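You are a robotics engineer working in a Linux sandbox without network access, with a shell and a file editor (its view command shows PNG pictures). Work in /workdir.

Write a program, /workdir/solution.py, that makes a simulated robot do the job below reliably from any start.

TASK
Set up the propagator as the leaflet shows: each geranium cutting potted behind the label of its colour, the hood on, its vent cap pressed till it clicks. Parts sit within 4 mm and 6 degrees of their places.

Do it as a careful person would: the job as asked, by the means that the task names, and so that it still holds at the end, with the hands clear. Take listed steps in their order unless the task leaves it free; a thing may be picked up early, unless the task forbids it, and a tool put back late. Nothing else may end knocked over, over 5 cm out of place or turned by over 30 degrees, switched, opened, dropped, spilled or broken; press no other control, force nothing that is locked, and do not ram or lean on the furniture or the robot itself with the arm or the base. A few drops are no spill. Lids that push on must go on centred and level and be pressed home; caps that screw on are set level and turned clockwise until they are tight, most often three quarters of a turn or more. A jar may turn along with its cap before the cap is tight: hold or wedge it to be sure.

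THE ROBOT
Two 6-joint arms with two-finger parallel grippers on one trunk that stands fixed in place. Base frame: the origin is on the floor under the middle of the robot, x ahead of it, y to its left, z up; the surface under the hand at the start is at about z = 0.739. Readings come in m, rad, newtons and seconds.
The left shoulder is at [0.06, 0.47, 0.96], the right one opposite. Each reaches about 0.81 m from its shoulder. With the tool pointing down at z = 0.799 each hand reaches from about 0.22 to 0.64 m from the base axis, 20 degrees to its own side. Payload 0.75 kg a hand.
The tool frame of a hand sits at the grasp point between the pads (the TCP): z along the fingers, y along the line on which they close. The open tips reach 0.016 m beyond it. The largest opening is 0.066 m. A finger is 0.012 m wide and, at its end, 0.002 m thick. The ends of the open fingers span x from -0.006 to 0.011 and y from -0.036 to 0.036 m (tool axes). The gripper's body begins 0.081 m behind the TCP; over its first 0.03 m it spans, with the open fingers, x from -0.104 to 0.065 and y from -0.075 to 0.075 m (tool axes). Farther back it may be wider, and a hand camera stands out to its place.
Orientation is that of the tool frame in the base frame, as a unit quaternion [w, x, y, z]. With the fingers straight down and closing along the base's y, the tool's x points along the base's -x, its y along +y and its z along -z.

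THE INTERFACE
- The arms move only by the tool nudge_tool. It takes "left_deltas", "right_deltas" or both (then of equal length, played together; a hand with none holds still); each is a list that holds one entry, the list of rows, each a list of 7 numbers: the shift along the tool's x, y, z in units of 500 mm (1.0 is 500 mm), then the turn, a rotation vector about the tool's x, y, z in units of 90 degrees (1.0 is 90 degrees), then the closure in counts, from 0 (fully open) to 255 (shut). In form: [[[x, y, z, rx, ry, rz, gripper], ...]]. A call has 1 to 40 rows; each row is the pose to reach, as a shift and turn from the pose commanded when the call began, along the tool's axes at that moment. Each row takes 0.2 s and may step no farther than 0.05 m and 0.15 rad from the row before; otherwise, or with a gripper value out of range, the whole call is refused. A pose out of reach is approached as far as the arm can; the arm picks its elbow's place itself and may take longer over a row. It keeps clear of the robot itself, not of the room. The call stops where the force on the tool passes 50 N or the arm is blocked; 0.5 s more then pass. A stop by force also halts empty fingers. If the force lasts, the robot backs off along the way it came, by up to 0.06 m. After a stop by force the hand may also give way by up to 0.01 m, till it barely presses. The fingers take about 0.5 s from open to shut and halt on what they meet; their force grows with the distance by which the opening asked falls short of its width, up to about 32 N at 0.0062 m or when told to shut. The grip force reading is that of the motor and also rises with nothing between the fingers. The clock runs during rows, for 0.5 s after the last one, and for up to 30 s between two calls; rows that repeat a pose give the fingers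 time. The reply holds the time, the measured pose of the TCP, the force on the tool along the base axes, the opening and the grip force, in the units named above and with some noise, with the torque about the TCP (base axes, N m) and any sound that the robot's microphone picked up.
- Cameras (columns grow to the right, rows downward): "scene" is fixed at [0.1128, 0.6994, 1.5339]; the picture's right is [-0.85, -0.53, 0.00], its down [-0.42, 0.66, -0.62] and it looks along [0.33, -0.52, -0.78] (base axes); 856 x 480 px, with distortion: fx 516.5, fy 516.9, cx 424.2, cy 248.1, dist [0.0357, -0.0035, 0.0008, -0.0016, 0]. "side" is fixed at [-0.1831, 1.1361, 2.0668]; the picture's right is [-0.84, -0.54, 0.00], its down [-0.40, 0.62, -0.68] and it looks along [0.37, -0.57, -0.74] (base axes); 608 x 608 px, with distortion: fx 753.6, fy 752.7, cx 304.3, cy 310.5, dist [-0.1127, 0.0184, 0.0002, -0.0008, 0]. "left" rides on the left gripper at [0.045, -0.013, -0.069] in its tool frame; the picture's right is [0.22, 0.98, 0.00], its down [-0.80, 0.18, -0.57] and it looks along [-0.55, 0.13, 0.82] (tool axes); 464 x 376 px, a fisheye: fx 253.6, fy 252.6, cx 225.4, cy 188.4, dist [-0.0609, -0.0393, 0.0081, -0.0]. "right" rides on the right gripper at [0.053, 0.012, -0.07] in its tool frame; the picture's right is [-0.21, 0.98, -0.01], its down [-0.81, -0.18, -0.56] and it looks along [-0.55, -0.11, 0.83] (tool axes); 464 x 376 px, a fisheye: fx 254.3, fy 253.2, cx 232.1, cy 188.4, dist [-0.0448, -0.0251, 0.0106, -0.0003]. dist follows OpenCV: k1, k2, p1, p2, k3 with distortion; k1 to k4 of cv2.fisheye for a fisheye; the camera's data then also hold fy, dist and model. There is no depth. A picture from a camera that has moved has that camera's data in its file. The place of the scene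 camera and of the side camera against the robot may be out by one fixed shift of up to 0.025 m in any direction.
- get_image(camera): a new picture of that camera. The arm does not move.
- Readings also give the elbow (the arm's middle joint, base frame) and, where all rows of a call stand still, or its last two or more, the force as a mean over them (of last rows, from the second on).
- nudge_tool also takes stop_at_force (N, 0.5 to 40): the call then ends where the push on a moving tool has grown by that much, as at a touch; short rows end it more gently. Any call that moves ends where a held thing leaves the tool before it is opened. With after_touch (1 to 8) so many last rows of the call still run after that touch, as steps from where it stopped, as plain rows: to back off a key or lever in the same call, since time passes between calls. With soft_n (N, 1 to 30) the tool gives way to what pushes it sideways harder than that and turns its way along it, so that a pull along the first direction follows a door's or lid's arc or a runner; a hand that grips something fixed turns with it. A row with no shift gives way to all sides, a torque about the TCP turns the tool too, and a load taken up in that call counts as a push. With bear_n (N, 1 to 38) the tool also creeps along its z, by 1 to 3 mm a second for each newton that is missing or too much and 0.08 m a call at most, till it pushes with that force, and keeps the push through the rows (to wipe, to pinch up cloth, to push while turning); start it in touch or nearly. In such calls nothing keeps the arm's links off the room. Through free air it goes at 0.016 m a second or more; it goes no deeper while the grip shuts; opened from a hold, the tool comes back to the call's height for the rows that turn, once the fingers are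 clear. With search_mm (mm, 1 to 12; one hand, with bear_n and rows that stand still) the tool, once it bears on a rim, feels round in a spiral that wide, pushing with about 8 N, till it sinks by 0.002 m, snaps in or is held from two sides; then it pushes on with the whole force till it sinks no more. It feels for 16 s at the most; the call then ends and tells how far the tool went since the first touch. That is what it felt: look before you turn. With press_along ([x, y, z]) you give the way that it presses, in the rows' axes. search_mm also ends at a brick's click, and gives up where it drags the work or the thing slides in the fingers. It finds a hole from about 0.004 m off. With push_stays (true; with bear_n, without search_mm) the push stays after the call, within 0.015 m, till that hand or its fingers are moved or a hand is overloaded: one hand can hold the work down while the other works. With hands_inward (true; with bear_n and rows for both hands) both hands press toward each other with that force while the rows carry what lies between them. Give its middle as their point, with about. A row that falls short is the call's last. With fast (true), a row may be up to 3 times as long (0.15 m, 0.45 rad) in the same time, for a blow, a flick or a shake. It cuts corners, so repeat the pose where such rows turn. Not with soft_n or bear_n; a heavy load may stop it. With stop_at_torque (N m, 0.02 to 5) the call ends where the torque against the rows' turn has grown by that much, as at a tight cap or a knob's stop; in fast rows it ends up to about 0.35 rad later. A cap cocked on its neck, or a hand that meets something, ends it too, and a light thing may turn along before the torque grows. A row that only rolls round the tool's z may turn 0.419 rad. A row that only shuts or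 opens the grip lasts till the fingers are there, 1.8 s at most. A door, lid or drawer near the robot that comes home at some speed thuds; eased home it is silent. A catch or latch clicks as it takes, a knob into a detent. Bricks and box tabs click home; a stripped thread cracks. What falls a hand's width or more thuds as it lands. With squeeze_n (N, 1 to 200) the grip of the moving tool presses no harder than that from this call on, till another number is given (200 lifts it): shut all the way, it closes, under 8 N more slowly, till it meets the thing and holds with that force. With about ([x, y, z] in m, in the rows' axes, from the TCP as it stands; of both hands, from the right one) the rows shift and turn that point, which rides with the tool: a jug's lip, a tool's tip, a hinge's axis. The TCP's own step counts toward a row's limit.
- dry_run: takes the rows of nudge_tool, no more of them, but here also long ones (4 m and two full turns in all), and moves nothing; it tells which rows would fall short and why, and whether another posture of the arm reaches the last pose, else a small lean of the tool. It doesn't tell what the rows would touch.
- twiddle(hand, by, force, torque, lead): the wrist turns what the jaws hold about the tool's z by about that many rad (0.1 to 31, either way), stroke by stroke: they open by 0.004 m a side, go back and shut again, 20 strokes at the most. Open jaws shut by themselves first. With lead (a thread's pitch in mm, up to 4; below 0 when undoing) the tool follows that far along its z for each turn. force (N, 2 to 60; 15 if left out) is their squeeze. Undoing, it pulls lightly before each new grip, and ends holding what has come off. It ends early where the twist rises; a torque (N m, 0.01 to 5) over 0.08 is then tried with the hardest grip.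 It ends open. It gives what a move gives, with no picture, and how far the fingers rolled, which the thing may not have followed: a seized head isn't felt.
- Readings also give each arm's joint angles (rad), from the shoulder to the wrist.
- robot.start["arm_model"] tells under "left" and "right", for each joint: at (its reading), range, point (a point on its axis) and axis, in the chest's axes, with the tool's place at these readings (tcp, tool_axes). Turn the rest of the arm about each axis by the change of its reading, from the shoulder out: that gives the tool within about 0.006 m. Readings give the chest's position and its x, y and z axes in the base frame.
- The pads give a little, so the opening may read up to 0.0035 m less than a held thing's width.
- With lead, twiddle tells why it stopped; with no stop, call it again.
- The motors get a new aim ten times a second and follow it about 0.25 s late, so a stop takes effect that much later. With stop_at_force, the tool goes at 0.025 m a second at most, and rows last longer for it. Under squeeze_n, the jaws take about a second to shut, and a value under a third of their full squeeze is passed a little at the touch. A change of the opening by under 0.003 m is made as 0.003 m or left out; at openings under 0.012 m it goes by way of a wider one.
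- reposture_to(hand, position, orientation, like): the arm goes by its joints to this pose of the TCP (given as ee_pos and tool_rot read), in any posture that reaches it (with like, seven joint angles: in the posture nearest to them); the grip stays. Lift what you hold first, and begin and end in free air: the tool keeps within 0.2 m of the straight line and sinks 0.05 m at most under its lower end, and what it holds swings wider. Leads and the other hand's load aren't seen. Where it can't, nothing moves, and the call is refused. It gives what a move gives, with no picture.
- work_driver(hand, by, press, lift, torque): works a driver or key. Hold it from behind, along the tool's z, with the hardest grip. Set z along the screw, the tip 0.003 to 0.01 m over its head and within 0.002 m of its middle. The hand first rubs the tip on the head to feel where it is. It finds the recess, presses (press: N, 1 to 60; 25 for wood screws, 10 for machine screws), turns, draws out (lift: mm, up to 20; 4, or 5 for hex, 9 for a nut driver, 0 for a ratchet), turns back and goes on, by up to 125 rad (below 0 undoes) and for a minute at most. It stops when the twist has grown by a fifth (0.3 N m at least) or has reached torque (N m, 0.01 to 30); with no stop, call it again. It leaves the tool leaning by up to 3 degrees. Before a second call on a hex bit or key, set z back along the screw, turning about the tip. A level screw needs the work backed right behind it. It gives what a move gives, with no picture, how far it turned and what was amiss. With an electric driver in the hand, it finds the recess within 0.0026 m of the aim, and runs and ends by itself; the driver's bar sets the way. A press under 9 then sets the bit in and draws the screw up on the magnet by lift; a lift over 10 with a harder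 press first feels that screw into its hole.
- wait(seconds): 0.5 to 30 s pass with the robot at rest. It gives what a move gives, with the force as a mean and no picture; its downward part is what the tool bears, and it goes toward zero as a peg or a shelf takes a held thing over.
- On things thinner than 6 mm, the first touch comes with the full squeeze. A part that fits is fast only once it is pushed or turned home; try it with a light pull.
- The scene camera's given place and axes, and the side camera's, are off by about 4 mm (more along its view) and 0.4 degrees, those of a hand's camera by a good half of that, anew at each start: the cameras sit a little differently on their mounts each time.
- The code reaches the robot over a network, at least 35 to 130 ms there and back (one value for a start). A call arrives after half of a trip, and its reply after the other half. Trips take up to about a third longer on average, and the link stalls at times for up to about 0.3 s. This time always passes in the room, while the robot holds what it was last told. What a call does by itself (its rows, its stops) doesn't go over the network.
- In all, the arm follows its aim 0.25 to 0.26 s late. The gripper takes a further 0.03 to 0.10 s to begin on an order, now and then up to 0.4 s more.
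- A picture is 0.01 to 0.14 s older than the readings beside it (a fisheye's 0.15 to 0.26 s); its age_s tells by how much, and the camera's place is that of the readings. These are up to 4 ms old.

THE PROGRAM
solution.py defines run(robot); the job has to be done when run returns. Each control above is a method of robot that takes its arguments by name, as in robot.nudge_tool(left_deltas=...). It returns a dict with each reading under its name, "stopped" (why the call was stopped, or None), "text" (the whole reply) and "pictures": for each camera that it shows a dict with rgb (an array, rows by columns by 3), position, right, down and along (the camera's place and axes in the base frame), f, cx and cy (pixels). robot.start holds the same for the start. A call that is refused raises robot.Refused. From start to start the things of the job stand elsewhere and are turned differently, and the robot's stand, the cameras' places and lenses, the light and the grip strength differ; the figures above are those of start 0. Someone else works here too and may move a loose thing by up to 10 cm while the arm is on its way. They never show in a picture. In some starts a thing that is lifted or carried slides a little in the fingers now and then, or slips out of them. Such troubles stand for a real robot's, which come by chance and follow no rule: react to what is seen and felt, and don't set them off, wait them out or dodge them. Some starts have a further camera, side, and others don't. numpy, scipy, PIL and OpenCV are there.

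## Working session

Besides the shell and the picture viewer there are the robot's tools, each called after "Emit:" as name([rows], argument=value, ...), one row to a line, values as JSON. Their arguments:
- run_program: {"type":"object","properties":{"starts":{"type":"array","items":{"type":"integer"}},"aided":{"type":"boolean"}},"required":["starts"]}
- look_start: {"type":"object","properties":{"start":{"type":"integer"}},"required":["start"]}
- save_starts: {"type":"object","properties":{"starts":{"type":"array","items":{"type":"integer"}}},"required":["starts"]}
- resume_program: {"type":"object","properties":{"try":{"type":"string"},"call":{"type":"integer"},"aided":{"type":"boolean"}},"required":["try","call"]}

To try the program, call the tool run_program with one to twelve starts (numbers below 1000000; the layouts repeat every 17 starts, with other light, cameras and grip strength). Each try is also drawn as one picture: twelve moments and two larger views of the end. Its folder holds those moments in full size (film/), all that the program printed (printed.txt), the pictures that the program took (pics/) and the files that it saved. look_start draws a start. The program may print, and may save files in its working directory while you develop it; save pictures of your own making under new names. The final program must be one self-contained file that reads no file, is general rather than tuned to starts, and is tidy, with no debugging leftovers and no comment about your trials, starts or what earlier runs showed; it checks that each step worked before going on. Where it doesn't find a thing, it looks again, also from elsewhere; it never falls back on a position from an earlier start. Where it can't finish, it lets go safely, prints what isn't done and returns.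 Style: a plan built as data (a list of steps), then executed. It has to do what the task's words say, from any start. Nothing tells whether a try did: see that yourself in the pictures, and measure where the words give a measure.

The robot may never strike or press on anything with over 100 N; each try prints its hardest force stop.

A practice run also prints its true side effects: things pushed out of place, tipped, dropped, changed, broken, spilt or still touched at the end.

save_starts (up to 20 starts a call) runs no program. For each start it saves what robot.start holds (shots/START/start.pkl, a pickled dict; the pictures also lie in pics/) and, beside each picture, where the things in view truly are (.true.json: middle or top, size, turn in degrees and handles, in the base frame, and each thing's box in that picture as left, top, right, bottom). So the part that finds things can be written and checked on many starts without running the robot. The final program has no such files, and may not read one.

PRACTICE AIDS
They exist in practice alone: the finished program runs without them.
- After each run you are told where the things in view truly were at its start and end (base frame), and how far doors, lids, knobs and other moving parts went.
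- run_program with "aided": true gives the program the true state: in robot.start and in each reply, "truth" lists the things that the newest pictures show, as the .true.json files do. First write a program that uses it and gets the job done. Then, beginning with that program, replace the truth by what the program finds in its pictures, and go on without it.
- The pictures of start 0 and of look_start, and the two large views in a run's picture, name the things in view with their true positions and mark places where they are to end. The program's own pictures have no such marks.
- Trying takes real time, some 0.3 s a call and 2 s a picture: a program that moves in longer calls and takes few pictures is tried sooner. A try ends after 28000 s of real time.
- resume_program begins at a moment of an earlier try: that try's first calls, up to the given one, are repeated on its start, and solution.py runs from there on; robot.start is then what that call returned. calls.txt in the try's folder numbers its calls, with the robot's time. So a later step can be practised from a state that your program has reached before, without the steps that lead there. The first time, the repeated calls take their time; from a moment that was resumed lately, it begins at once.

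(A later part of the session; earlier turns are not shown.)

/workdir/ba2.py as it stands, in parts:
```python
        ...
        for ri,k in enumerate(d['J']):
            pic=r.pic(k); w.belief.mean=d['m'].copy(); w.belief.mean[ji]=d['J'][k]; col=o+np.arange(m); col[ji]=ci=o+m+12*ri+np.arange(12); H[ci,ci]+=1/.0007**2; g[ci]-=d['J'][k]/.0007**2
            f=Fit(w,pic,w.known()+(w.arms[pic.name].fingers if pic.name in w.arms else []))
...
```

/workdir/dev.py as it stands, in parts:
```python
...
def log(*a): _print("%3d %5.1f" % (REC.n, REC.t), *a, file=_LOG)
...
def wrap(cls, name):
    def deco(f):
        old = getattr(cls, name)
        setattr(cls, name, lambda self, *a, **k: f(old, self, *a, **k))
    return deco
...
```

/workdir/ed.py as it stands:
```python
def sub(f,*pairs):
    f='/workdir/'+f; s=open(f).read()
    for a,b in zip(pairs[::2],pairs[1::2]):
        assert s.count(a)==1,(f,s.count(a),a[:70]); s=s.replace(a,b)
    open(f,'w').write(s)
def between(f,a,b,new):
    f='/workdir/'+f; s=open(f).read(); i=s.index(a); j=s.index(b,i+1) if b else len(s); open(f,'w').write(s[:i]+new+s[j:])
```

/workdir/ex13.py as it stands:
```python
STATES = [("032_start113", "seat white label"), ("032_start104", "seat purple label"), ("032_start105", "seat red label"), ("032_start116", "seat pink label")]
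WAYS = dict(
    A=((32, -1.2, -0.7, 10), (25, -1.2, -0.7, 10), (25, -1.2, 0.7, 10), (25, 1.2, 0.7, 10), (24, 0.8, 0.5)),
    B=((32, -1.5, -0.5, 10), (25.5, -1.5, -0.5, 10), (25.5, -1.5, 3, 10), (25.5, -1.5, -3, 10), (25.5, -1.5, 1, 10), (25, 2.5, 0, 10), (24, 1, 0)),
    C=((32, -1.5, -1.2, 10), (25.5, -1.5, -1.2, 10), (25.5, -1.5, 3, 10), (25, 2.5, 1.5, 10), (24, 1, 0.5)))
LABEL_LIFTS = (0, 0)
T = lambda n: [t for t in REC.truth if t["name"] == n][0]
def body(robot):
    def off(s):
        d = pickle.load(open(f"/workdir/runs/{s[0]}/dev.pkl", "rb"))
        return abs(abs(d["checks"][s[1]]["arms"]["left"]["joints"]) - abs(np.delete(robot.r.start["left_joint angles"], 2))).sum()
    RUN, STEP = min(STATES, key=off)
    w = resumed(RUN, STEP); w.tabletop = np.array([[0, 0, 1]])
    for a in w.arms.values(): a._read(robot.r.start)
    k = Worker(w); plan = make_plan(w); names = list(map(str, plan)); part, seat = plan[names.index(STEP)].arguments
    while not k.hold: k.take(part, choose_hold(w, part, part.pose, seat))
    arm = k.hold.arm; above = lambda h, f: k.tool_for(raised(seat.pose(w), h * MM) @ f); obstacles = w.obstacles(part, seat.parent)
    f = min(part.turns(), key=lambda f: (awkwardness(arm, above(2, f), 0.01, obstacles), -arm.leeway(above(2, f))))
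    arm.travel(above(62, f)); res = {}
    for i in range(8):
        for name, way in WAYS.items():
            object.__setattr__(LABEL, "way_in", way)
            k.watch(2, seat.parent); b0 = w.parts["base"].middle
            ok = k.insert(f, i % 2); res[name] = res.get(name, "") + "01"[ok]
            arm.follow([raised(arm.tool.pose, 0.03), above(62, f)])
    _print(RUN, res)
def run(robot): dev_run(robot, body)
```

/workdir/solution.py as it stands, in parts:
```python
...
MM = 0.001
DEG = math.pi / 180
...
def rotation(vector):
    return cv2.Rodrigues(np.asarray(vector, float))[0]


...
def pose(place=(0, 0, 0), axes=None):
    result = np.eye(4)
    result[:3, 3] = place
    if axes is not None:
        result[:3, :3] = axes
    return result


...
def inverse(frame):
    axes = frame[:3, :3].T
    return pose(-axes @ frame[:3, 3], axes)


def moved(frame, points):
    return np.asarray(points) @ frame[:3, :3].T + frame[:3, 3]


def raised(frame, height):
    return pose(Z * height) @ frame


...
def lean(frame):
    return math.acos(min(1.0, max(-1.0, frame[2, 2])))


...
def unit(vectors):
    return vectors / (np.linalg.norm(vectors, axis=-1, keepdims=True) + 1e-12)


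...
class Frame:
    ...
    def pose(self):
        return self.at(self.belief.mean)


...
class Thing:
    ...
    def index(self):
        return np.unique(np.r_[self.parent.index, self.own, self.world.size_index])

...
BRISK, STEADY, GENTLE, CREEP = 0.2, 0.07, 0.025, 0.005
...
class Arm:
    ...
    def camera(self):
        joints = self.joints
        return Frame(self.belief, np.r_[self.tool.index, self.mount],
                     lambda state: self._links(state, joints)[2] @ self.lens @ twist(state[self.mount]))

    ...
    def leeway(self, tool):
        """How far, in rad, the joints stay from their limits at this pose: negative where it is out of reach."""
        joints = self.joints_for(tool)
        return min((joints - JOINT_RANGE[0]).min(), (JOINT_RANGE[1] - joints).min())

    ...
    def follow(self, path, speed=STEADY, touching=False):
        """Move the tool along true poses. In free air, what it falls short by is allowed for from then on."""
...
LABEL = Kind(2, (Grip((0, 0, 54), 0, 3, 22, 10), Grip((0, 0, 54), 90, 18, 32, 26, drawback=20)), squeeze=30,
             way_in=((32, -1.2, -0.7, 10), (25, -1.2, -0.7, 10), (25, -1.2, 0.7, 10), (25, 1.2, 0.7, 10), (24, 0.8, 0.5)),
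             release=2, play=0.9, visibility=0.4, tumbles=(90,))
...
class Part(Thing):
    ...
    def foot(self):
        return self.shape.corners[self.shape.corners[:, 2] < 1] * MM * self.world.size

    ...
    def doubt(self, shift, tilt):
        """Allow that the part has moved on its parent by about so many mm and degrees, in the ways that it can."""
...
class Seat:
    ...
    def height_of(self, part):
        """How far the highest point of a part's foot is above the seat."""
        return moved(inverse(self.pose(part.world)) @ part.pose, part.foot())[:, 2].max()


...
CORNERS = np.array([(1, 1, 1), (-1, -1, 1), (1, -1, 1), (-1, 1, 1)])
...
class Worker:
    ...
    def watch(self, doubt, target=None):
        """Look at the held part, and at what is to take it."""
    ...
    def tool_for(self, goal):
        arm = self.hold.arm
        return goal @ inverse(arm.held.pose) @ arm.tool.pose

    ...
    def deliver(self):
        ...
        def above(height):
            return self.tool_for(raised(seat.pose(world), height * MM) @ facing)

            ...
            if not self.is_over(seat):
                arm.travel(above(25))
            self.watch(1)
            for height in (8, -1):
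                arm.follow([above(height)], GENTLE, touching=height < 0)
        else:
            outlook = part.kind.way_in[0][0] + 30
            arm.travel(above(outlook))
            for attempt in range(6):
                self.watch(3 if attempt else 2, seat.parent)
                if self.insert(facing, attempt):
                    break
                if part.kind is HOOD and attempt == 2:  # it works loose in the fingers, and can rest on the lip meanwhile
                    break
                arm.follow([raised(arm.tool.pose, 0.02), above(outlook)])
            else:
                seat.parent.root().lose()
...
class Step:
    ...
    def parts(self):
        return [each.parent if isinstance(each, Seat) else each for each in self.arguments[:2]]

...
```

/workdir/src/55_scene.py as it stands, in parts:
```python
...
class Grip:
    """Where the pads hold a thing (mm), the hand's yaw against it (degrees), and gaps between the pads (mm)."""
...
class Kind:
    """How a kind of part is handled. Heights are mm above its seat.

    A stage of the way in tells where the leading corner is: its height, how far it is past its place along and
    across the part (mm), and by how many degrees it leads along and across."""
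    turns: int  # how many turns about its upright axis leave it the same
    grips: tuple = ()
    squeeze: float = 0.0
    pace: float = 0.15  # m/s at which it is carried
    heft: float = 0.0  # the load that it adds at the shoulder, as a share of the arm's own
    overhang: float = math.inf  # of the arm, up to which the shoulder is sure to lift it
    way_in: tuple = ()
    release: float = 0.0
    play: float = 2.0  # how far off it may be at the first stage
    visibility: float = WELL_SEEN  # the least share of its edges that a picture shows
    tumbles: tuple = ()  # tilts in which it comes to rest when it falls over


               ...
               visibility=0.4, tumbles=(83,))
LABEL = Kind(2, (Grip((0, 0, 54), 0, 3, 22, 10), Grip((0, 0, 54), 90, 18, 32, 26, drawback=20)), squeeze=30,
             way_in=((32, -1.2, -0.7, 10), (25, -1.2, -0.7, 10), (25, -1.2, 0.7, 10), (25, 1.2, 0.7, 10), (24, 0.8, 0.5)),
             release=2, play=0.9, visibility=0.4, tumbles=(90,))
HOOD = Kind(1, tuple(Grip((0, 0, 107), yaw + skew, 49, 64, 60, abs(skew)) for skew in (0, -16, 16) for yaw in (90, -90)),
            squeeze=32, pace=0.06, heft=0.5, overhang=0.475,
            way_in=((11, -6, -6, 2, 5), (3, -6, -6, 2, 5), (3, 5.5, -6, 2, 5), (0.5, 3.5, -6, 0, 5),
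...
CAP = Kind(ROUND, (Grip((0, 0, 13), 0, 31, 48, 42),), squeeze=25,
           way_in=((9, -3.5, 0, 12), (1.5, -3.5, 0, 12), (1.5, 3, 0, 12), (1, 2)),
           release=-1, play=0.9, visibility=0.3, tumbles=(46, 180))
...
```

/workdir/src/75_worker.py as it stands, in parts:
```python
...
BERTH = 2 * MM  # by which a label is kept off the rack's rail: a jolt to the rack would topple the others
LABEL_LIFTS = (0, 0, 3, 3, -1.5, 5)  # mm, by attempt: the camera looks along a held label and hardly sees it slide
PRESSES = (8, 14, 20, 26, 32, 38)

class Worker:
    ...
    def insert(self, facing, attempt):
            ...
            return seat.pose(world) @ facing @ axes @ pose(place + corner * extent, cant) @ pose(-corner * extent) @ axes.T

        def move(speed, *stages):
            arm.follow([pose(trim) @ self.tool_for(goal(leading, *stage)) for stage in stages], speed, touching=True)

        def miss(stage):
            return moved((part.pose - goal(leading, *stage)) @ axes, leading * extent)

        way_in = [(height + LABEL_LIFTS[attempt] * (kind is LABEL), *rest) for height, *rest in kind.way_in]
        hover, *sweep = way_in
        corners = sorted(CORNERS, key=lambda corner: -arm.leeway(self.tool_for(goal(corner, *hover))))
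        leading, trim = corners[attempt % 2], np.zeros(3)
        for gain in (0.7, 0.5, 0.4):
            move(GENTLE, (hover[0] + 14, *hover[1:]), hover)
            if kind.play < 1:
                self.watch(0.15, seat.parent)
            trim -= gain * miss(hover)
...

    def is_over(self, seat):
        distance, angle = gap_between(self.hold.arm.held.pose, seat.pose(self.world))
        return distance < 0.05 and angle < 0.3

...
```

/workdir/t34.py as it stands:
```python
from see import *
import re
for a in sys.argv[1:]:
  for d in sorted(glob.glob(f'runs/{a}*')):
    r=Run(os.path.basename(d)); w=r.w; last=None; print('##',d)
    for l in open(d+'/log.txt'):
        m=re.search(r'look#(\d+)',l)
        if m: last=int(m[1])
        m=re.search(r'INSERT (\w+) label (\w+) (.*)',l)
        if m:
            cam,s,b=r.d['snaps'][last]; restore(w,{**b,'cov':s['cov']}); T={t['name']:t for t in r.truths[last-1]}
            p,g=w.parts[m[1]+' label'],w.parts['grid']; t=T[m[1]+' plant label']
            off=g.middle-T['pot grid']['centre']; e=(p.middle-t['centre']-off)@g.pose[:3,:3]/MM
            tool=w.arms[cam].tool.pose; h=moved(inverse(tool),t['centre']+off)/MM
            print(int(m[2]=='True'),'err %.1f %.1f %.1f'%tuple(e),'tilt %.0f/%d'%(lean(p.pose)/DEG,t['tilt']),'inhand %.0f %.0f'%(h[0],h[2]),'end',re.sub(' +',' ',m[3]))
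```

View /workdir/v/a.png

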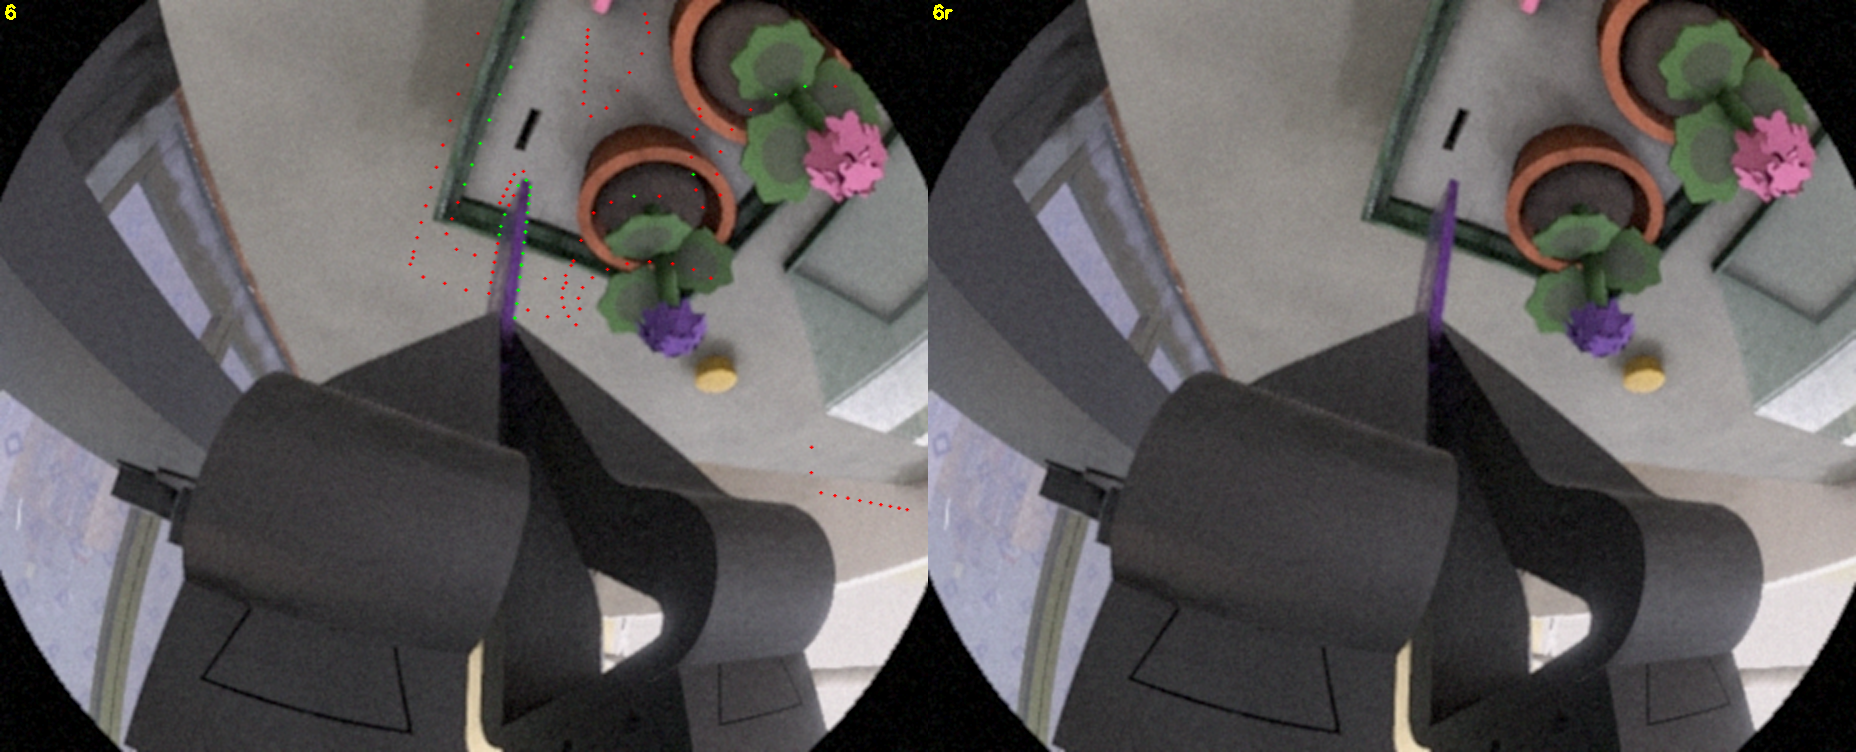

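```bash
cd /workdir; python - <<'E'
s=open('ex13.py').read()
a=s.index('WAYS ='); b=s.index('LABEL_LIFTS')
s=s[:a]+'''WAYS = dict(
    D=((33, -1.5, 0, 10), (22.5, -1.5, 0, 10), (22.5, -1.5, 4.5, 10), (22.5, -1.5, -4.5, 10), (22.5, -1.5, 1.5, 10), (22.5, 3.5, 0, 10), (22, 1, 0)),
    G=((33, -2.5, 0, 15), (22.5, -2.5, 0, 15), (22.5, -2.5, 4.5, 15), (22.5, -2.5, -4.5, 15), (22.5, -2.5, 1.5, 15), (22.5, 3.5, 0, 15), (22, 1, 0)))
def insert(self, facing, attempt, way_in):
    world, arm, seat = self.world, self.hold.arm, self.hold.seat
    part, kind = arm.held, arm.held.kind
    extent = np.r_[part.foot()[:, :2].max(0), 0]
    def goal(corner, height, along=0.0, across=0.0, cant_along=0.0, cant_across=0.0):
        cant = rotation(np.cross(Z, corner * (cant_along, cant_across, 0)) * DEG)
        place = corner * (along, across, height) * MM * world.size
        return seat.pose(world) @ facing @ pose(place + corner * extent, cant) @ pose(-corner * extent)
    out = []
    def move(speed, *stages):
        arm.follow([pose(trim) @ self.tool_for(goal(leading, *stage)) for stage in stages], speed, touching=True)
        out.append("%.1f,%.1f,%.0f" % tuple((moved(inverse(seat.pose(world) @ facing) @ part.pose, leading * extent) - leading * extent) * leading / MM / world.size))
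    def miss(stage): return moved(part.pose - goal(leading, *stage), leading * extent)
    hover, *sweep = way_in
    corners = sorted(CORNERS, key=lambda corner: -arm.leeway(self.tool_for(goal(corner, *hover))))
    leading, trim = corners[attempt % 2], np.zeros(3)
    move(GENTLE, (hover[0] + 14, *hover[1:]), hover); self.watch(0.15, seat.parent); trim -= 0.5 * miss(hover)
    for stage in sweep: move(CREEP, stage)
    move(GENTLE, (16,))
    ok = seat.height_of(part) < 20.5 * MM
    log("TRY", int(ok), "+-"[int(((seat.pose(world) @ facing)[:3, 1] * leading[1])[0] < 0)], *out)
    return int(ok)
'''+s[b:]
s=s.replace('''            object.__setattr__(LABEL, "way_in", way)
            k.watch(2, seat.parent); b0 = w.parts["base"].middle
            ok = k.insert(f, i % 2)''','''            w.parts["base"].doubt(2, .5); k.watch(0.2, seat.parent)
            ok = insert(k, f, i % 2, way)''').replace('range(8)','range(6)').replace("raised(arm.tool.pose, 0.03), above(62, f)","raised(arm.tool.pose, 0.02), above(55, f)")
open('ex13.py','w').write(s)
E
cat src/*.py dev.py ex13.py > solution.py
```

```text
(no output)
```

Emit:
resume_program(try="032_start104", call=382, aided=true)

```text
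start 104: the program ran to its end; ended at 1021 s after 151 calls; force stops 0; side effects: cut label3 is still touched; picture: runs/036_start104/film.png
truly, at the start (base frame, m): propagator base middle [0.464, 0.041, 0.754], turned -107.0 degrees; pot grid middle [0.318, 0.101, 0.736], turned 88.0 degrees; clay pot middle [0.323, 0.297, 0.756], turned -73.0 degrees; red geranium cutting middle [0.358, -0.245, 0.779], turned -78.0 degrees; red plant label middle [0.52, 0.389, 0.767], turned 125.0 degrees; clay pot middle [0.33, 0.394, 0.756], turned -100.0 degrees; white geranium cutting middle [0.407, -0.302, 0.779], turned -90.0 degrees; white plant label middle [0.532, 0.357, 0.767], turned 115.0 degrees; clay pot middle [0.439, 0.252, 0.756], turned -93.0 degrees; pink geranium cutting middle [0.45, -0.211, 0.779], turned -113.0 degrees; pink plant label middle [0.574, 0.324, 0.767], turned 101.0 degrees; clay pot middle [0.414, 0.328, 0.756], turned -80.0 degrees; purple geranium cutting middle [0.327, -0.085, 0.779], turned -99.0 degrees; purple plant label middle [0.586, 0.269, 0.767], turned 113.0 degrees; clear hood middle [0.616, 0.019, 0.786], turned -101.0 degrees; vent cap middle [0.536, -0.202, 0.741], turned -103.0 degrees
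truly, at the end (base frame, m): propagator base middle [0.459, 0.046, 0.754], turned -109.0 degrees; pot grid middle [0.459, 0.046, 0.762], turned -110.0 degrees; clay pot middle [0.501, 0.132, 0.764], turned -63.0 degrees; red geranium cutting middle [0.501, 0.129, 0.79], turned -4.0 degrees; red plant label middle [0.458, 0.147, 0.769], turned 71.0 degrees; clay pot middle [0.48, 0.072, 0.764], turned 18.0 degrees; white geranium cutting middle [0.48, 0.073, 0.79], turned -128.0 degrees; white plant label middle [0.436, 0.088, 0.769], turned 71.0 degrees; clay pot middle [0.438, -0.047, 0.764], turned -95.0 degrees; pink geranium cutting middle [0.46, 0.013, 0.79], turned -62.0 degrees; pink plant label middle [0.415, 0.028, 0.769], turned 71.0 degrees; clay pot middle [0.459, 0.013, 0.764], turned 65.0 degrees; purple geranium cutting middle [0.439, -0.049, 0.79], turned -99.0 degrees; purple plant label middle [0.392, -0.032, 0.824], turned 70.0 degrees; clear hood middle [0.616, 0.019, 0.786], turned -101.0 degrees; vent cap middle [0.536, -0.202, 0.741], turned -103.0 degrees
032_start104 {'D': '001010', 'G': '111010'}
```

Emit:
resume_program(try="032_start113", call=347, aided=true)

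```text
start 113: the program ran to its end; ended at 894 s after 150 calls; force stops 0; side effects: cut label1 is still touched; picture: runs/037_start113/film.png
truly, at the start (base frame, m): propagator base middle [0.47, 0.264, 0.767], turned -93.0 degrees; pot grid middle [0.338, 0.278, 0.748], turned -93.0 degrees; clay pot middle [0.327, 0.462, 0.769], turned -95.0 degrees; red geranium cutting middle [0.345, 0.097, 0.792], turned -58.0 degrees; red plant label middle [0.536, 0.499, 0.778], turned 62.0 degrees; clay pot middle [0.379, 0.615, 0.769], turned -52.0 degrees; white geranium cutting middle [0.464, -0.004, 0.792], turned -7.0 degrees; white plant label middle [0.569, 0.632, 0.778], turned -110.0 degrees; clay pot middle [0.446, 0.476, 0.769], turned -101.0 degrees; pink geranium cutting middle [0.345, -0.073, 0.792], turned -54.0 degrees; pink plant label middle [0.536, 0.542, 0.778], turned -110.0 degrees; clay pot middle [0.437, 0.549, 0.769], turned -92.0 degrees; purple geranium cutting middle [0.494, 0.083, 0.792], turned -53.0 degrees; purple plant label middle [0.535, 0.585, 0.778], turned 74.0 degrees; clear hood middle [0.623, 0.299, 0.798], turned -89.0 degrees; vent cap middle [0.64, 0.121, 0.753], turned -86.0 degrees
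truly, at the end (base frame, m): propagator base middle [0.469, 0.264, 0.767], turned -93.0 degrees; pot grid middle [0.469, 0.263, 0.774], turned -93.0 degrees; clay pot middle [0.485, 0.358, 0.776], turned -52.0 degrees; red geranium cutting middle [0.482, 0.36, 0.803], turned -117.0 degrees; red plant label middle [0.44, 0.361, 0.781], turned 87.0 degrees; clay pot middle [0.478, 0.231, 0.776], turned -131.0 degrees; white geranium cutting middle [0.485, 0.293, 0.803], turned 111.0 degrees; white plant label middle [0.437, 0.297, 0.838], turned 87.0 degrees; clay pot middle [0.482, 0.295, 0.776], turned -58.0 degrees; pink geranium cutting middle [0.476, 0.232, 0.803], turned 46.0 degrees; pink plant label middle [0.432, 0.234, 0.781], turned 87.0 degrees; clay pot middle [0.475, 0.168, 0.776], turned -78.0 degrees; purple geranium cutting middle [0.477, 0.167, 0.803], turned -70.0 degrees; purple plant label middle [0.429, 0.171, 0.781], turned -93.0 degrees; clear hood middle [0.623, 0.299, 0.798], turned -89.0 degrees; vent cap middle [0.64, 0.121, 0.753], turned -86.0 degrees
032_start113 {'D': '110001', 'G': '111001'}
```

```bash
cd /workdir && grep -h TRY runs/036*/log.txt runs/037*/log.txt | sed 's/.*TRY //'
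```

```text
0 + 0.4,1.6,31 0.3,1.5,27 0.2,5.2,26 0.3,-0.7,26 0.3,3.2,26 4.1,2.6,27 3.5,3.1,27 -0.9,4.5,26
1 - -2.9,-1.2,37 -2.8,-2.6,27 -2.3,1.6,24 -2.4,-2.5,20 -2.6,0.6,19 -2.1,1.3,21 0.7,1.2,22 0.0,0.9,19
0 + 0.4,0.2,35 -1.3,1.7,27 -1.8,5.8,27 -2.8,-2.1,26 -2.4,1.6,23 -1.2,0.2,26 0.6,1.5,27 -2.7,5.6,27
1 + -2.9,-0.8,34 -0.9,-0.4,26 -2.4,0.6,22 -0.4,-1.5,25 -1.0,-0.7,23 0.3,-1.9,26 0.5,-0.6,26 1.4,-1.4,15
1 - -0.8,-3.0,35 -1.9,-0.1,26 -1.8,2.6,27 -0.6,-6.9,27 -2.3,-0.6,25 4.2,-1.3,27 1.1,-1.4,26 -1.6,-0.3,21
1 - -2.1,-2.5,38 -4.3,-0.7,27 -3.5,3.0,27 -3.4,-3.1,27 -2.8,1.6,23 -1.1,0.9,24 -0.2,1.4,24 0.4,1.5,16
0 + -2.0,2.1,37 -3.5,2.4,28 -3.6,5.9,26 -2.7,-1.6,25 -2.7,3.3,28 1.9,2.2,26 0.2,1.4,26 -2.4,3.6,27
0 + -3.7,3.2,39 -4.1,2.0,27 -4.0,3.8,27 -2.8,-0.8,25 -2.5,3.5,27 0.6,1.2,26 -0.6,1.8,27 -2.1,2.5,27
1 - -1.8,-1.3,36 -2.1,-1.1,26 -3.5,1.8,25 -3.6,-1.4,21 -2.7,1.4,23 -1.4,1.0,24 -0.3,1.7,24 -1.5,-0.5,16
1 - -2.4,-1.2,36 -3.4,-2.0,26 -3.7,1.2,26 -3.6,-2.5,21 -3.1,1.4,23 -1.7,1.7,23 0.2,1.1,21 -1.3,1.3,18
0 + -1.7,2.6,39 -1.8,2.4,26 -1.6,7.1,27 -1.1,-0.9,24 -1.4,2.3,26 0.1,3.7,26 1.6,3.2,27 -1.5,4.9,26
0 + -2.5,-2.2,31 -3.9,1.2,27 -2.5,5.7,27 -2.7,-1.7,26 -2.2,1.0,23 1.8,0.9,26 0.1,1.9,26 -1.8,2.6,26
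1 + -0.8,-0.0,33 -0.0,2.0,28 0.4,2.1,27 -1.2,-2.3,24 -1.1,-1.1,24 1.0,-2.4,20 1.4,1.8,24 0.9,0.7,17
1 + -1.0,1.1,34 0.9,2.9,28 0.7,4.5,27 -0.1,0.5,28 -2.5,-0.3,22 0.6,0.6,22 2.1,2.4,24 0.7,1.6,17
1 - -0.3,-3.5,35 1.1,-4.0,27 0.6,0.6,27 -1.1,-1.7,21 0.2,-0.3,25 0.8,1.2,22 1.3,-3.1,23 0.2,-1.0,16
1 - -1.8,-1.1,34 0.3,-3.4,28 -0.4,-0.4,28 -2.6,-2.0,22 -1.1,-0.8,24 -0.4,0.6,22 2.0,-3.3,24 1.3,-2.2,17
0 + -1.0,4.4,35 0.5,5.0,28 -0.7,5.4,27 -0.6,0.5,27 -1.1,2.1,27 -0.2,2.6,27 1.7,5.2,28 1.8,8.3,28
1 - -1.8,0.4,34 0.7,-3.0,27 -0.9,-0.0,26 -1.7,-2.7,23 -0.8,-1.2,25 0.7,-2.1,24 2.1,-2.6,23 1.3,-3.4,19
0 + 0.6,1.9,34 2.0,2.8,27 2.9,3.9,27 1.6,0.5,28 1.6,2.0,27 3.3,1.8,27 3.7,4.2,28 4.5,6.1,28
0 + -1.6,-0.4,34 0.6,3.5,27 0.8,5.6,28 1.3,1.0,27 1.6,3.4,28 4.1,2.9,27 2.7,5.8,27 3.7,8.6,27
0 + 0.4,3.1,35 1.9,3.4,27 2.4,4.9,27 1.1,0.4,28 0.9,2.0,27 3.1,1.9,27 4.5,3.9,27 5.4,6.4,27
0 + -3.1,-1.2,33 -1.2,3.5,27 -1.2,4.7,27 1.4,1.4,27 1.7,2.6,27 2.9,3.6,27 2.3,6.2,27 2.6,8.5,27
1 - -0.1,-2.0,34 2.0,-3.2,27 -0.5,0.6,27 -1.2,-1.0,22 0.2,-0.9,24 0.7,0.4,22 2.8,-1.6,24 1.5,-2.4,18
1 + -0.9,-0.8,34 0.1,1.8,24 -0.8,2.6,23 -0.5,-1.2,25 -0.8,0.8,23 0.5,-0.0,22 2.9,2.0,23 2.8,2.1,18
```

```bash
cd /workdir && python - <<'E'
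from ed import *
between('src/55_scene.py','LABEL = Kind(','HOOD = Kind(','''LABEL = Kind(2, (Grip((0, 0, 54), 0, 3, 22, 10), Grip((0, 0, 54), 90, 18, 32, 26, drawback=20)), squeeze=30,
             way_in=((34, -3, 0, 14), (19.5, 3, 0, 14), (18, 1)),
             probes=tuple((21.5, -3, across, 14) for across in (0, 0, 0, 0, -0.8, 0.8, 0.8, -0.8, -1.5, -1.5, 1.5, 1.5, 0)),
             release=2, visibility=0.4, tumbles=(90,))
''')
sub('src/55_scene.py','''    release: float = 0.0
''','''    probes: tuple = ()  # stages that follow the first one until the corner sinks into its slot
    release: float = 0.0
''')
sub('src/75_worker.py','''LABEL_LIFTS = (0, 0, 3, 3, -1.5, 5)  # mm, by attempt: the camera looks along a held label and hardly sees it slide
''','''SLOT_MOUTH = 28  # mm above a label's seat
''')
between('src/75_worker.py','        way_in = [(height + LABEL_LIFTS','    def is_over','''        def over_mouth():
            return moved(inverse(goal(leading, SLOT_MOUTH)) @ part.pose, part.foot())[:, 2].min()

        hover, *sweep = kind.way_in
        corners = sorted(CORNERS, key=lambda corner: -arm.leeway(self.tool_for(goal(corner, *hover))))
        leading, trim = corners[attempt % 2], np.zeros(3)
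        for gain in (0.7, 0.5, 0.4):
            move(GENTLE, (hover[0] + 14, *hover[1:]), hover)
            if kind in (LABEL, CAP):
                self.watch(0.15, seat.parent)
            trim -= gain * miss(hover)
            if np.abs(miss(hover) @ (part.pose @ axes)[:3, :2]).max() < kind.play * MM:
                break
        for stage in kind.probes:
            move(CREEP, stage)
            if over_mouth() < -3.2 * MM:
                break
            self.correct_depth(max(0.0, over_mouth()))
            trim[:2] = np.clip(trim - 0.8 * miss(stage), -8 * MM, 8 * MM)[:2]
        deepest = trim[2] - kind.play * MM
        for stage in sweep:
            move(CREEP, stage)
            trim[2] = max(deepest, trim[2] - 0.7 * miss(stage)[2])
            if kind.probes and over_mouth() > -2 * MM:
                return False
        level = kind.way_in[-1][0]
        for height in np.linspace(level, kind.release, math.ceil((level - kind.release) / 10) + 1)[1:]:
            move(GENTLE, (height,))
            if seat.height_of(part) > (height * world.size + 4.5) * MM:
                self.correct_depth(max(-4 * MM, over_mouth()) * bool(kind.probes))
                return False
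        return True

    def correct_depth(self, excess):
        """Touch shows the held part to be lower than thought: it is off along the line of sight, where the camera can't tell."""
        arm = self.hold.arm
        sight = unit(arm.held.pose[:3, 3] - arm.camera().pose[:3, 3])
        arm.held.local = pose(sight @ arm.tool.pose[:3, :3] * excess / max(0.6, -sight[2])) @ arm.held.local

''')
s=open('ex13.py').read()
a=s.index('WAYS ='); b=s.index('LABEL_LIFTS')
s=s[:a]+'''WAYS, OUT = dict(N=0), []
@wrap(Arm, "follow")
def _(old, a, path, speed=STEADY, **k):
    old(a, path, speed, **k)
    if k and OUT:
        seat = OUT[0]; rel = inverse(seat.pose(a.world)) @ a.held.pose; c = moved(rel, a.held.foot()); c = c[c[:, 2].argsort()[:2]].mean(0) / MM / a.world.size
        OUT.append("%.0f,%.1f,%.0f" % (abs(c[0]) - 8.9 if lean(rel) > .1 else rel[0, 3] / MM, rel[1, 3] / MM, c[2]))
'''+s[b:]
s=s.replace("w.parts[\"base\"].doubt(2, .5); k.watch(0.2, seat.parent)","k.watch(3, seat.parent); OUT[:] = [seat]").replace("ok = insert(k, f, i % 2, way);","ok = k.insert(f, i); log('TRY', int(ok), *OUT[1:]);").replace('range(6)','range(12)').replace("raised(arm.tool.pose, 0.02), above(55, f)","raised(arm.tool.pose, 0.03), above(62, f)")
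open('ex13.py','w').write(s)
E
cat src/*.py dev.py ex13.py > solution.py
```

```text
(no output)
```

Emit:
resume_program(try="032_start104", call=382, aided=true)

```text
start 104: the program ran to its end; ended at 1080 s after 175 calls; force stops 0; side effects: cut label3 is still touched; picture: runs/038_start104/film.png
truly, at the start (base frame, m): propagator base middle [0.464, 0.041, 0.754], turned -107.0 degrees; pot grid middle [0.318, 0.101, 0.736], turned 88.0 degrees; clay pot middle [0.323, 0.297, 0.756], turned -73.0 degrees; red geranium cutting middle [0.358, -0.245, 0.779], turned -78.0 degrees; red plant label middle [0.52, 0.389, 0.767], turned 125.0 degrees; clay pot middle [0.33, 0.394, 0.756], turned -100.0 degrees; white geranium cutting middle [0.407, -0.302, 0.779], turned -90.0 degrees; white plant label middle [0.532, 0.357, 0.767], turned 115.0 degrees; clay pot middle [0.439, 0.252, 0.756], turned -93.0 degrees; pink geranium cutting middle [0.45, -0.211, 0.779], turned -113.0 degrees; pink plant label middle [0.574, 0.324, 0.767], turned 101.0 degrees; clay pot middle [0.414, 0.328, 0.756], turned -80.0 degrees; purple geranium cutting middle [0.327, -0.085, 0.779], turned -99.0 degrees; purple plant label middle [0.586, 0.269, 0.767], turned 113.0 degrees; clear hood middle [0.616, 0.019, 0.786], turned -101.0 degrees; vent cap middle [0.536, -0.202, 0.741], turned -103.0 degrees
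truly, at the end (base frame, m): propagator base middle [0.451, 0.055, 0.754], turned -113.0 degrees; pot grid middle [0.45, 0.056, 0.762], turned -114.0 degrees; clay pot middle [0.499, 0.137, 0.764], turned -67.0 degrees; red geranium cutting middle [0.499, 0.135, 0.79], turned -8.0 degrees; red plant label middle [0.457, 0.156, 0.769], turned 67.0 degrees; clay pot middle [0.473, 0.08, 0.764], turned 15.0 degrees; white geranium cutting middle [0.473, 0.081, 0.79], turned -132.0 degrees; white plant label middle [0.431, 0.098, 0.769], turned 67.0 degrees; clay pot middle [0.423, -0.036, 0.764], turned -99.0 degrees; pink geranium cutting middle [0.449, 0.022, 0.79], turned -67.0 degrees; pink plant label middle [0.406, 0.04, 0.769], turned 67.0 degrees; clay pot middle [0.448, 0.022, 0.764], turned 60.0 degrees; purple geranium cutting middle [0.424, -0.039, 0.79], turned -103.0 degrees; purple plant label middle [0.384, -0.018, 0.831], turned 67.0 degrees; clear hood middle [0.616, 0.019, 0.786], turned -101.0 degrees; vent cap middle [0.536, -0.202, 0.741], turned -103.0 degrees
032_start104 {'N': '101111111011'}
```

Emit:
resume_program(try="032_start113", call=347, aided=true)

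```text
start 113: the program ran to its end; ended at 1012 s after 180 calls; force stops 0; side effects: cut label1 is still touched; picture: runs/039_start113/film.png
truly, at the start (base frame, m): propagator base middle [0.47, 0.264, 0.767], turned -93.0 degrees; pot grid middle [0.338, 0.278, 0.748], turned -93.0 degrees; clay pot middle [0.327, 0.462, 0.769], turned -95.0 degrees; red geranium cutting middle [0.345, 0.097, 0.792], turned -58.0 degrees; red plant label middle [0.536, 0.499, 0.778], turned 62.0 degrees; clay pot middle [0.379, 0.615, 0.769], turned -52.0 degrees; white geranium cutting middle [0.464, -0.004, 0.792], turned -7.0 degrees; white plant label middle [0.569, 0.632, 0.778], turned -110.0 degrees; clay pot middle [0.446, 0.476, 0.769], turned -101.0 degrees; pink geranium cutting middle [0.345, -0.073, 0.792], turned -54.0 degrees; pink plant label middle [0.536, 0.542, 0.778], turned -110.0 degrees; clay pot middle [0.437, 0.549, 0.769], turned -92.0 degrees; purple geranium cutting middle [0.494, 0.083, 0.792], turned -53.0 degrees; purple plant label middle [0.535, 0.585, 0.778], turned 74.0 degrees; clear hood middle [0.623, 0.299, 0.798], turned -89.0 degrees; vent cap middle [0.64, 0.121, 0.753], turned -86.0 degrees
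truly, at the end (base frame, m): propagator base middle [0.461, 0.266, 0.767], turned -92.0 degrees; pot grid middle [0.46, 0.267, 0.774], turned -92.0 degrees; clay pot middle [0.475, 0.361, 0.776], turned -50.0 degrees; red geranium cutting middle [0.472, 0.362, 0.803], turned -116.0 degrees; red plant label middle [0.429, 0.362, 0.781], turned 88.0 degrees; clay pot middle [0.471, 0.234, 0.776], turned -129.0 degrees; white geranium cutting middle [0.475, 0.296, 0.803], turned 112.0 degrees; white plant label middle [0.425, 0.307, 0.84], turned 90.0 degrees; clay pot middle [0.473, 0.298, 0.776], turned -57.0 degrees; pink geranium cutting middle [0.469, 0.235, 0.803], turned 48.0 degrees; pink plant label middle [0.423, 0.236, 0.781], turned 88.0 degrees; clay pot middle [0.47, 0.17, 0.776], turned -77.0 degrees; purple geranium cutting middle [0.472, 0.17, 0.803], turned -69.0 degrees; purple plant label middle [0.421, 0.172, 0.781], turned -92.0 degrees; clear hood middle [0.623, 0.299, 0.798], turned -89.0 degrees; vent cap middle [0.64, 0.121, 0.753], turned -86.0 degrees
032_start113 {'N': '110100000000'}
```

```bash
cd /workdir; grep -h TRY runs/038*/log.txt runs/039*/log.txt | sed 's/.*TRY //' | cut -c1-150; python t34.py 038 039 | cut -d' ' -f3-5 | tr '\n' '|'
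```

```text
1 1,2.4,32 -2,-1.0,34 -3,0.5,28 -2,0.1,22 -1,-1.3,21 -1,-1.1,17 1,1.2,13 -1,-0.6,0
0 -5,1.7,39 -3,-1.0,34 -3,-0.4,22 -2,-0.9,23 3,1.4,27
1 -3,0.6,38 -2,-0.8,23 -3,-1.3,21 0,-0.8,18 0,-1.3,10 0,-0.6,5
1 -2,1.5,42 -2,0.9,27 -4,0.1,22 -3,-0.4,20 1,-0.8,19 1,-0.6,12 2,0.4,6
1 -6,2.1,44 -3,2.6,36 -2,0.7,35 -5,1.2,27 -6,-0.1,26 -4,1.1,26 -4,0.7,26 -3,1.4,27 -0,0.6,27 -1,0.7,26 -2,-1.7,24 -2,-3.2,21 -0,-3.3,20 -1,-3.7,9 -0,-
1 -2,3.5,40 -4,1.1,38 -3,-1.1,35 -3,1.0,25 -3,2.5,27 -3,3.0,26 -2,-0.9,23 -1,-3.9,20 -1,-3.7,20 -1,-3.1,11 -2,-3.2,0
1 -4,2.8,41 -1,1.0,35 -4,-1.0,22 -2,-3.1,19 0,-2.9,18 -0,-3.7,9 0,-2.6,2
1 -3,4.8,44 -1,-1.3,33 -3,1.0,23 -3,-0.7,21 1,-0.1,17 2,-0.1,11 2,-0.8,3
1 -4,4.8,44 -3,0.1,34 -3,-0.5,22 -4,-0.9,21 2,-0.8,18 2,0.9,13 2,-0.1,3
0 -4,4.2,44 -4,1.7,37 -5,0.7,23 -4,2.4,24 2,2.4,24 4,5.4,24
1 -4,4.4,43 -4,-0.3,36 -3,-0.4,23 -2,0.4,22 0,-0.7,17 0,-1.3,8 0,-0.5,1
1 -3,2.8,42 -3,1.6,38 -6,1.5,26 -5,2.3,26 -2,1.7,27 -1,2.1,27 -1,1.3,27 -2,-1.8,25 -2,-1.5,25 -5,0.3,27 -2,-1.5,22 -2,-1.7,22 0,-1.5,18 -0,-1.2,12 -1,
1 -3,-0.8,35 -1,1.3,35 -2,0.8,24 -0,-0.9,19 2,0.9,19 1,-0.0,10 1,-0.7,2
1 -1,2.4,36 -3,0.3,35 -1,1.5,27 -1,2.1,26 -3,1.9,26 -2,1.3,27 -2,1.3,27 -7,-1.2,25 -6,-3.5,24 -2,-3.6,22 0,-2.3,19 0,-2.9,10 -0,-3.2,2
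0 -2,1.6,37 -1,3.1,26 -1,2.3,26 -1,2.4,26 -7,-1.1,24 -5,-1.3,23 -1,1.0,26
1 -2,1.6,37 -1,4.0,27 -2,3.3,26 -2,-1.2,24 -2,-1.5,22 -0,-0.5,18 -1,-0.3,11 -1,-0.4,3
0 -0,3.2,39 -1,0.6,35 -1,2.7,26 -2,3.0,27 -2,2.3,27 -3,2.2,27 -3,1.1,26 -6,-0.8,24 -4,-1.3,23 -0,0.8,26
0 -2,2.8,37 -3,2.4,36 -4,-0.4,34 -2,3.0,27 -1,2.6,26 -1,0.8,26 -2,1.0,26 -3,0.2,26 -7,-1.4,24 -4,-1.8,22 -2,0.9,26
0 -1,1.8,38 0,3.7,27 -0,3.8,26 -6,-0.2,25 -3,-0.3,24 -2,2.2,27
0 -0,3.4,39 -3,1.0,36 -3,2.1,27 -2,3.3,26 -1,3.1,27 -2,1.8,27 -2,1.3,27 -4,-0.2,24 -2,-0.6,24 1,2.5,27
0 -1,1.9,39 0,4.4,27 -1,2.8,26 -2,2.9,27 -6,-0.1,24 -4,-2.0,24 -1,1.5,28
0 -0,3.6,39 -3,0.3,34 -2,1.4,24 1,0.9,22 5,4.6,27
0 0,2.9,39 -3,1.5,35 -3,1.8,25 -2,3.2,26 -1,1.5,25 -1,0.7,25 -2,-0.3,25 -3,-0.4,26 -3,-0.6,26 -4,-0.2,26 -5,-0.6,26 -4,-0.9,26 -4,-1.1,26 -3,-0.5,26 -
0 -1,3.2,39 -3,1.2,35 -2,2.2,25 -1,2.7,25 -0,1.6,24 1,0.1,24 3,2.7,29
|0.9 0.3 -1.1|1.4 0.4 -0.5|1.3 1.2 -0.4|1.7 0.6 -0.3|0.9 0.2 -1.1|1.4 0.3 -1.6|1.0 1.2 -2.0|2.3 0.8 -1.9|2.3 0.4 -2.8|1.6 0.3 -3.2|-0.5 -0.5 -0.3|-1.2 -0.1 -0.4||0.4 -0.9 -1.0|-0.1 -0.2 -1.1|-1.8 -0.5 -1.5|-1.4 -0.6 -1.7|-0.7 0.4 -1.8|-1.5 -0.4 -2.1|0.6 0.1 -1.7|2.0 0.6 -1.1|3.2 0.6 -1.5|4.6 0.2 -1.6|6.8 1.4 -1.0|6.2 1.1 -1.0|
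```

```bash
cd /workdir && python - <<'E'
from ed import *
between('src/55_scene.py','LABEL = Kind(','HOOD = Kind(','''LABEL = Kind(2, (Grip((0, 0, 54), 0, 3, 22, 10), Grip((0, 0, 54), 90, 18, 32, 26, drawback=20)), squeeze=30,
             way_in=((34, -2.5, 0, 13), (21.5, 1, 0, 13), (22, 1, 0, 12), (21, 1, 0, 9), (20, 0.5)),
             probes=tuple((22, -2, across, 13) for across in (0, 0, 0, 0, -0.8, 0.8, 0.8, -0.8, -1.5, -1.5, 1.5, 1.5, 0)),
             release=2, visibility=0.4, tumbles=(90,))
''')
between('src/75_worker.py','        for stage in kind.probes:','    def correct_depth','''        for stage in kind.probes:
            move(CREEP, stage)
            steer(stage)
            if over_mouth() < -3.2 * MM:
                break
            self.correct_depth(max(0.0, over_mouth()))
        deepest = trim[2] - kind.play * MM
        for stage in sweep:
            move(CREEP, stage)
            steer(stage)
            trim[2] = max(deepest, trim[2] - 0.7 * miss(stage)[2])
        level = kind.way_in[-1][0]
        for height in np.linspace(level, kind.release, math.ceil((level - kind.release) / 10) + 1)[1:]:
            if kind.probes and over_mouth() > -2.5 * MM:
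                return False
            move(GENTLE, (height,))
            steer((height,))
            if seat.height_of(part) > (height * world.size + 4.5) * MM:
                self.correct_depth(max(-4 * MM, over_mouth()) * bool(kind.probes))
                return False
        return True

''')
sub('src/75_worker.py','''        def over_mouth():''','''        def steer(stage):
            if kind.probes:
                trim[:2] = np.clip(trim - 0.8 * miss(stage), -8 * MM, 8 * MM)[:2]

        def over_mouth():''')
E
cat src/*.py dev.py ex13.py > solution.py
```

```text
(no output)
```

Emit:
resume_program(try="032_start113", call=347, aided=true)

```text
start 113: the program ran to its end; ended at 984 s after 206 calls; force stops 0; side effects: cut label1 is still touched; picture: runs/040_start113/film.png
truly, at the start (base frame, m): propagator base middle [0.47, 0.264, 0.767], turned -93.0 degrees; pot grid middle [0.338, 0.278, 0.748], turned -93.0 degrees; clay pot middle [0.327, 0.462, 0.769], turned -95.0 degrees; red geranium cutting middle [0.345, 0.097, 0.792], turned -58.0 degrees; red plant label middle [0.536, 0.499, 0.778], turned 62.0 degrees; clay pot middle [0.379, 0.615, 0.769], turned -52.0 degrees; white geranium cutting middle [0.464, -0.004, 0.792], turned -7.0 degrees; white plant label middle [0.569, 0.632, 0.778], turned -110.0 degrees; clay pot middle [0.446, 0.476, 0.769], turned -101.0 degrees; pink geranium cutting middle [0.345, -0.073, 0.792], turned -54.0 degrees; pink plant label middle [0.536, 0.542, 0.778], turned -110.0 degrees; clay pot middle [0.437, 0.549, 0.769], turned -92.0 degrees; purple geranium cutting middle [0.494, 0.083, 0.792], turned -53.0 degrees; purple plant label middle [0.535, 0.585, 0.778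], turned 74.0 degrees; clear hood middle [0.623, 0.299, 0.798], turned -89.0 degrees; vent cap middle [0.64, 0.121, 0.753], turned -86.0 degrees
truly, at the end (base frame, m): propagator base middle [0.466, 0.264, 0.767], turned -93.0 degrees; pot grid middle [0.467, 0.263, 0.774], turned -93.0 degrees; clay pot middle [0.482, 0.358, 0.776], turned -51.0 degrees; red geranium cutting middle [0.479, 0.36, 0.803], turned -117.0 degrees; red plant label middle [0.436, 0.36, 0.781], turned 87.0 degrees; clay pot middle [0.476, 0.232, 0.776], turned -133.0 degrees; white geranium cutting middle [0.482, 0.293, 0.803], turned 115.0 degrees; white plant label middle [0.433, 0.297, 0.845], turned -91.0 degrees; clay pot middle [0.479, 0.295, 0.776], turned -54.0 degrees; pink geranium cutting middle [0.474, 0.233, 0.803], turned 44.0 degrees; pink plant label middle [0.43, 0.234, 0.781], turned 87.0 degrees; clay pot middle [0.473, 0.168, 0.776], turned -78.0 degrees; purple geranium cutting middle [0.476, 0.167, 0.803], turned -70.0 degrees; purple plant label middle [0.427, 0.17, 0.781], turned -93.0 degrees; clear hood middle [0.623, 0.299, 0.798], turned -89.0 degrees; vent cap middle [0.64, 0.121, 0.753], turned -86.0 degrees
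032_start113 {'N': '111111111111'}
```

Emit:
resume_program(try="032_start104", call=382, aided=true)

```text
start 104: the program ran to its end; ended at 1088 s after 188 calls; force stops 0; side effects: cut label3 is still touched; picture: runs/041_start104/film.png
truly, at the start (base frame, m): propagator base middle [0.464, 0.041, 0.754], turned -107.0 degrees; pot grid middle [0.318, 0.101, 0.736], turned 88.0 degrees; clay pot middle [0.323, 0.297, 0.756], turned -73.0 degrees; red geranium cutting middle [0.358, -0.245, 0.779], turned -78.0 degrees; red plant label middle [0.52, 0.389, 0.767], turned 125.0 degrees; clay pot middle [0.33, 0.394, 0.756], turned -100.0 degrees; white geranium cutting middle [0.407, -0.302, 0.779], turned -90.0 degrees; white plant label middle [0.532, 0.357, 0.767], turned 115.0 degrees; clay pot middle [0.439, 0.252, 0.756], turned -93.0 degrees; pink geranium cutting middle [0.45, -0.211, 0.779], turned -113.0 degrees; pink plant label middle [0.574, 0.324, 0.767], turned 101.0 degrees; clay pot middle [0.414, 0.328, 0.756], turned -80.0 degrees; purple geranium cutting middle [0.327, -0.085, 0.779], turned -99.0 degrees; purple plant label middle [0.586, 0.269, 0.767], turned 113.0 degrees; clear hood middle [0.616, 0.019, 0.786], turned -101.0 degrees; vent cap middle [0.536, -0.202, 0.741], turned -103.0 degrees
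truly, at the end (base frame, m): propagator base middle [0.46, 0.046, 0.754], turned -109.0 degrees; pot grid middle [0.46, 0.045, 0.762], turned -108.0 degrees; clay pot middle [0.501, 0.132, 0.764], turned -62.0 degrees; red geranium cutting middle [0.502, 0.13, 0.79], turned -3.0 degrees; red plant label middle [0.458, 0.147, 0.769], turned 71.0 degrees; clay pot middle [0.481, 0.073, 0.764], turned 19.0 degrees; white geranium cutting middle [0.481, 0.073, 0.79], turned -128.0 degrees; white plant label middle [0.437, 0.087, 0.769], turned 71.0 degrees; clay pot middle [0.44, -0.047, 0.764], turned -94.0 degrees; pink geranium cutting middle [0.462, 0.013, 0.79], turned -63.0 degrees; pink plant label middle [0.419, 0.027, 0.769], turned 72.0 degrees; clay pot middle [0.461, 0.013, 0.764], turned 64.0 degrees; purple geranium cutting middle [0.441, -0.049, 0.79], turned -99.0 degrees; purple plant label middle [0.398, -0.03, 0.841], turned 72.0 degrees; clear hood middle [0.616, 0.019, 0.786], turned -101.0 degrees; vent cap middle [0.536, -0.202, 0.741], turned -103.0 degrees
032_start104 {'N': '100101001000'}
```

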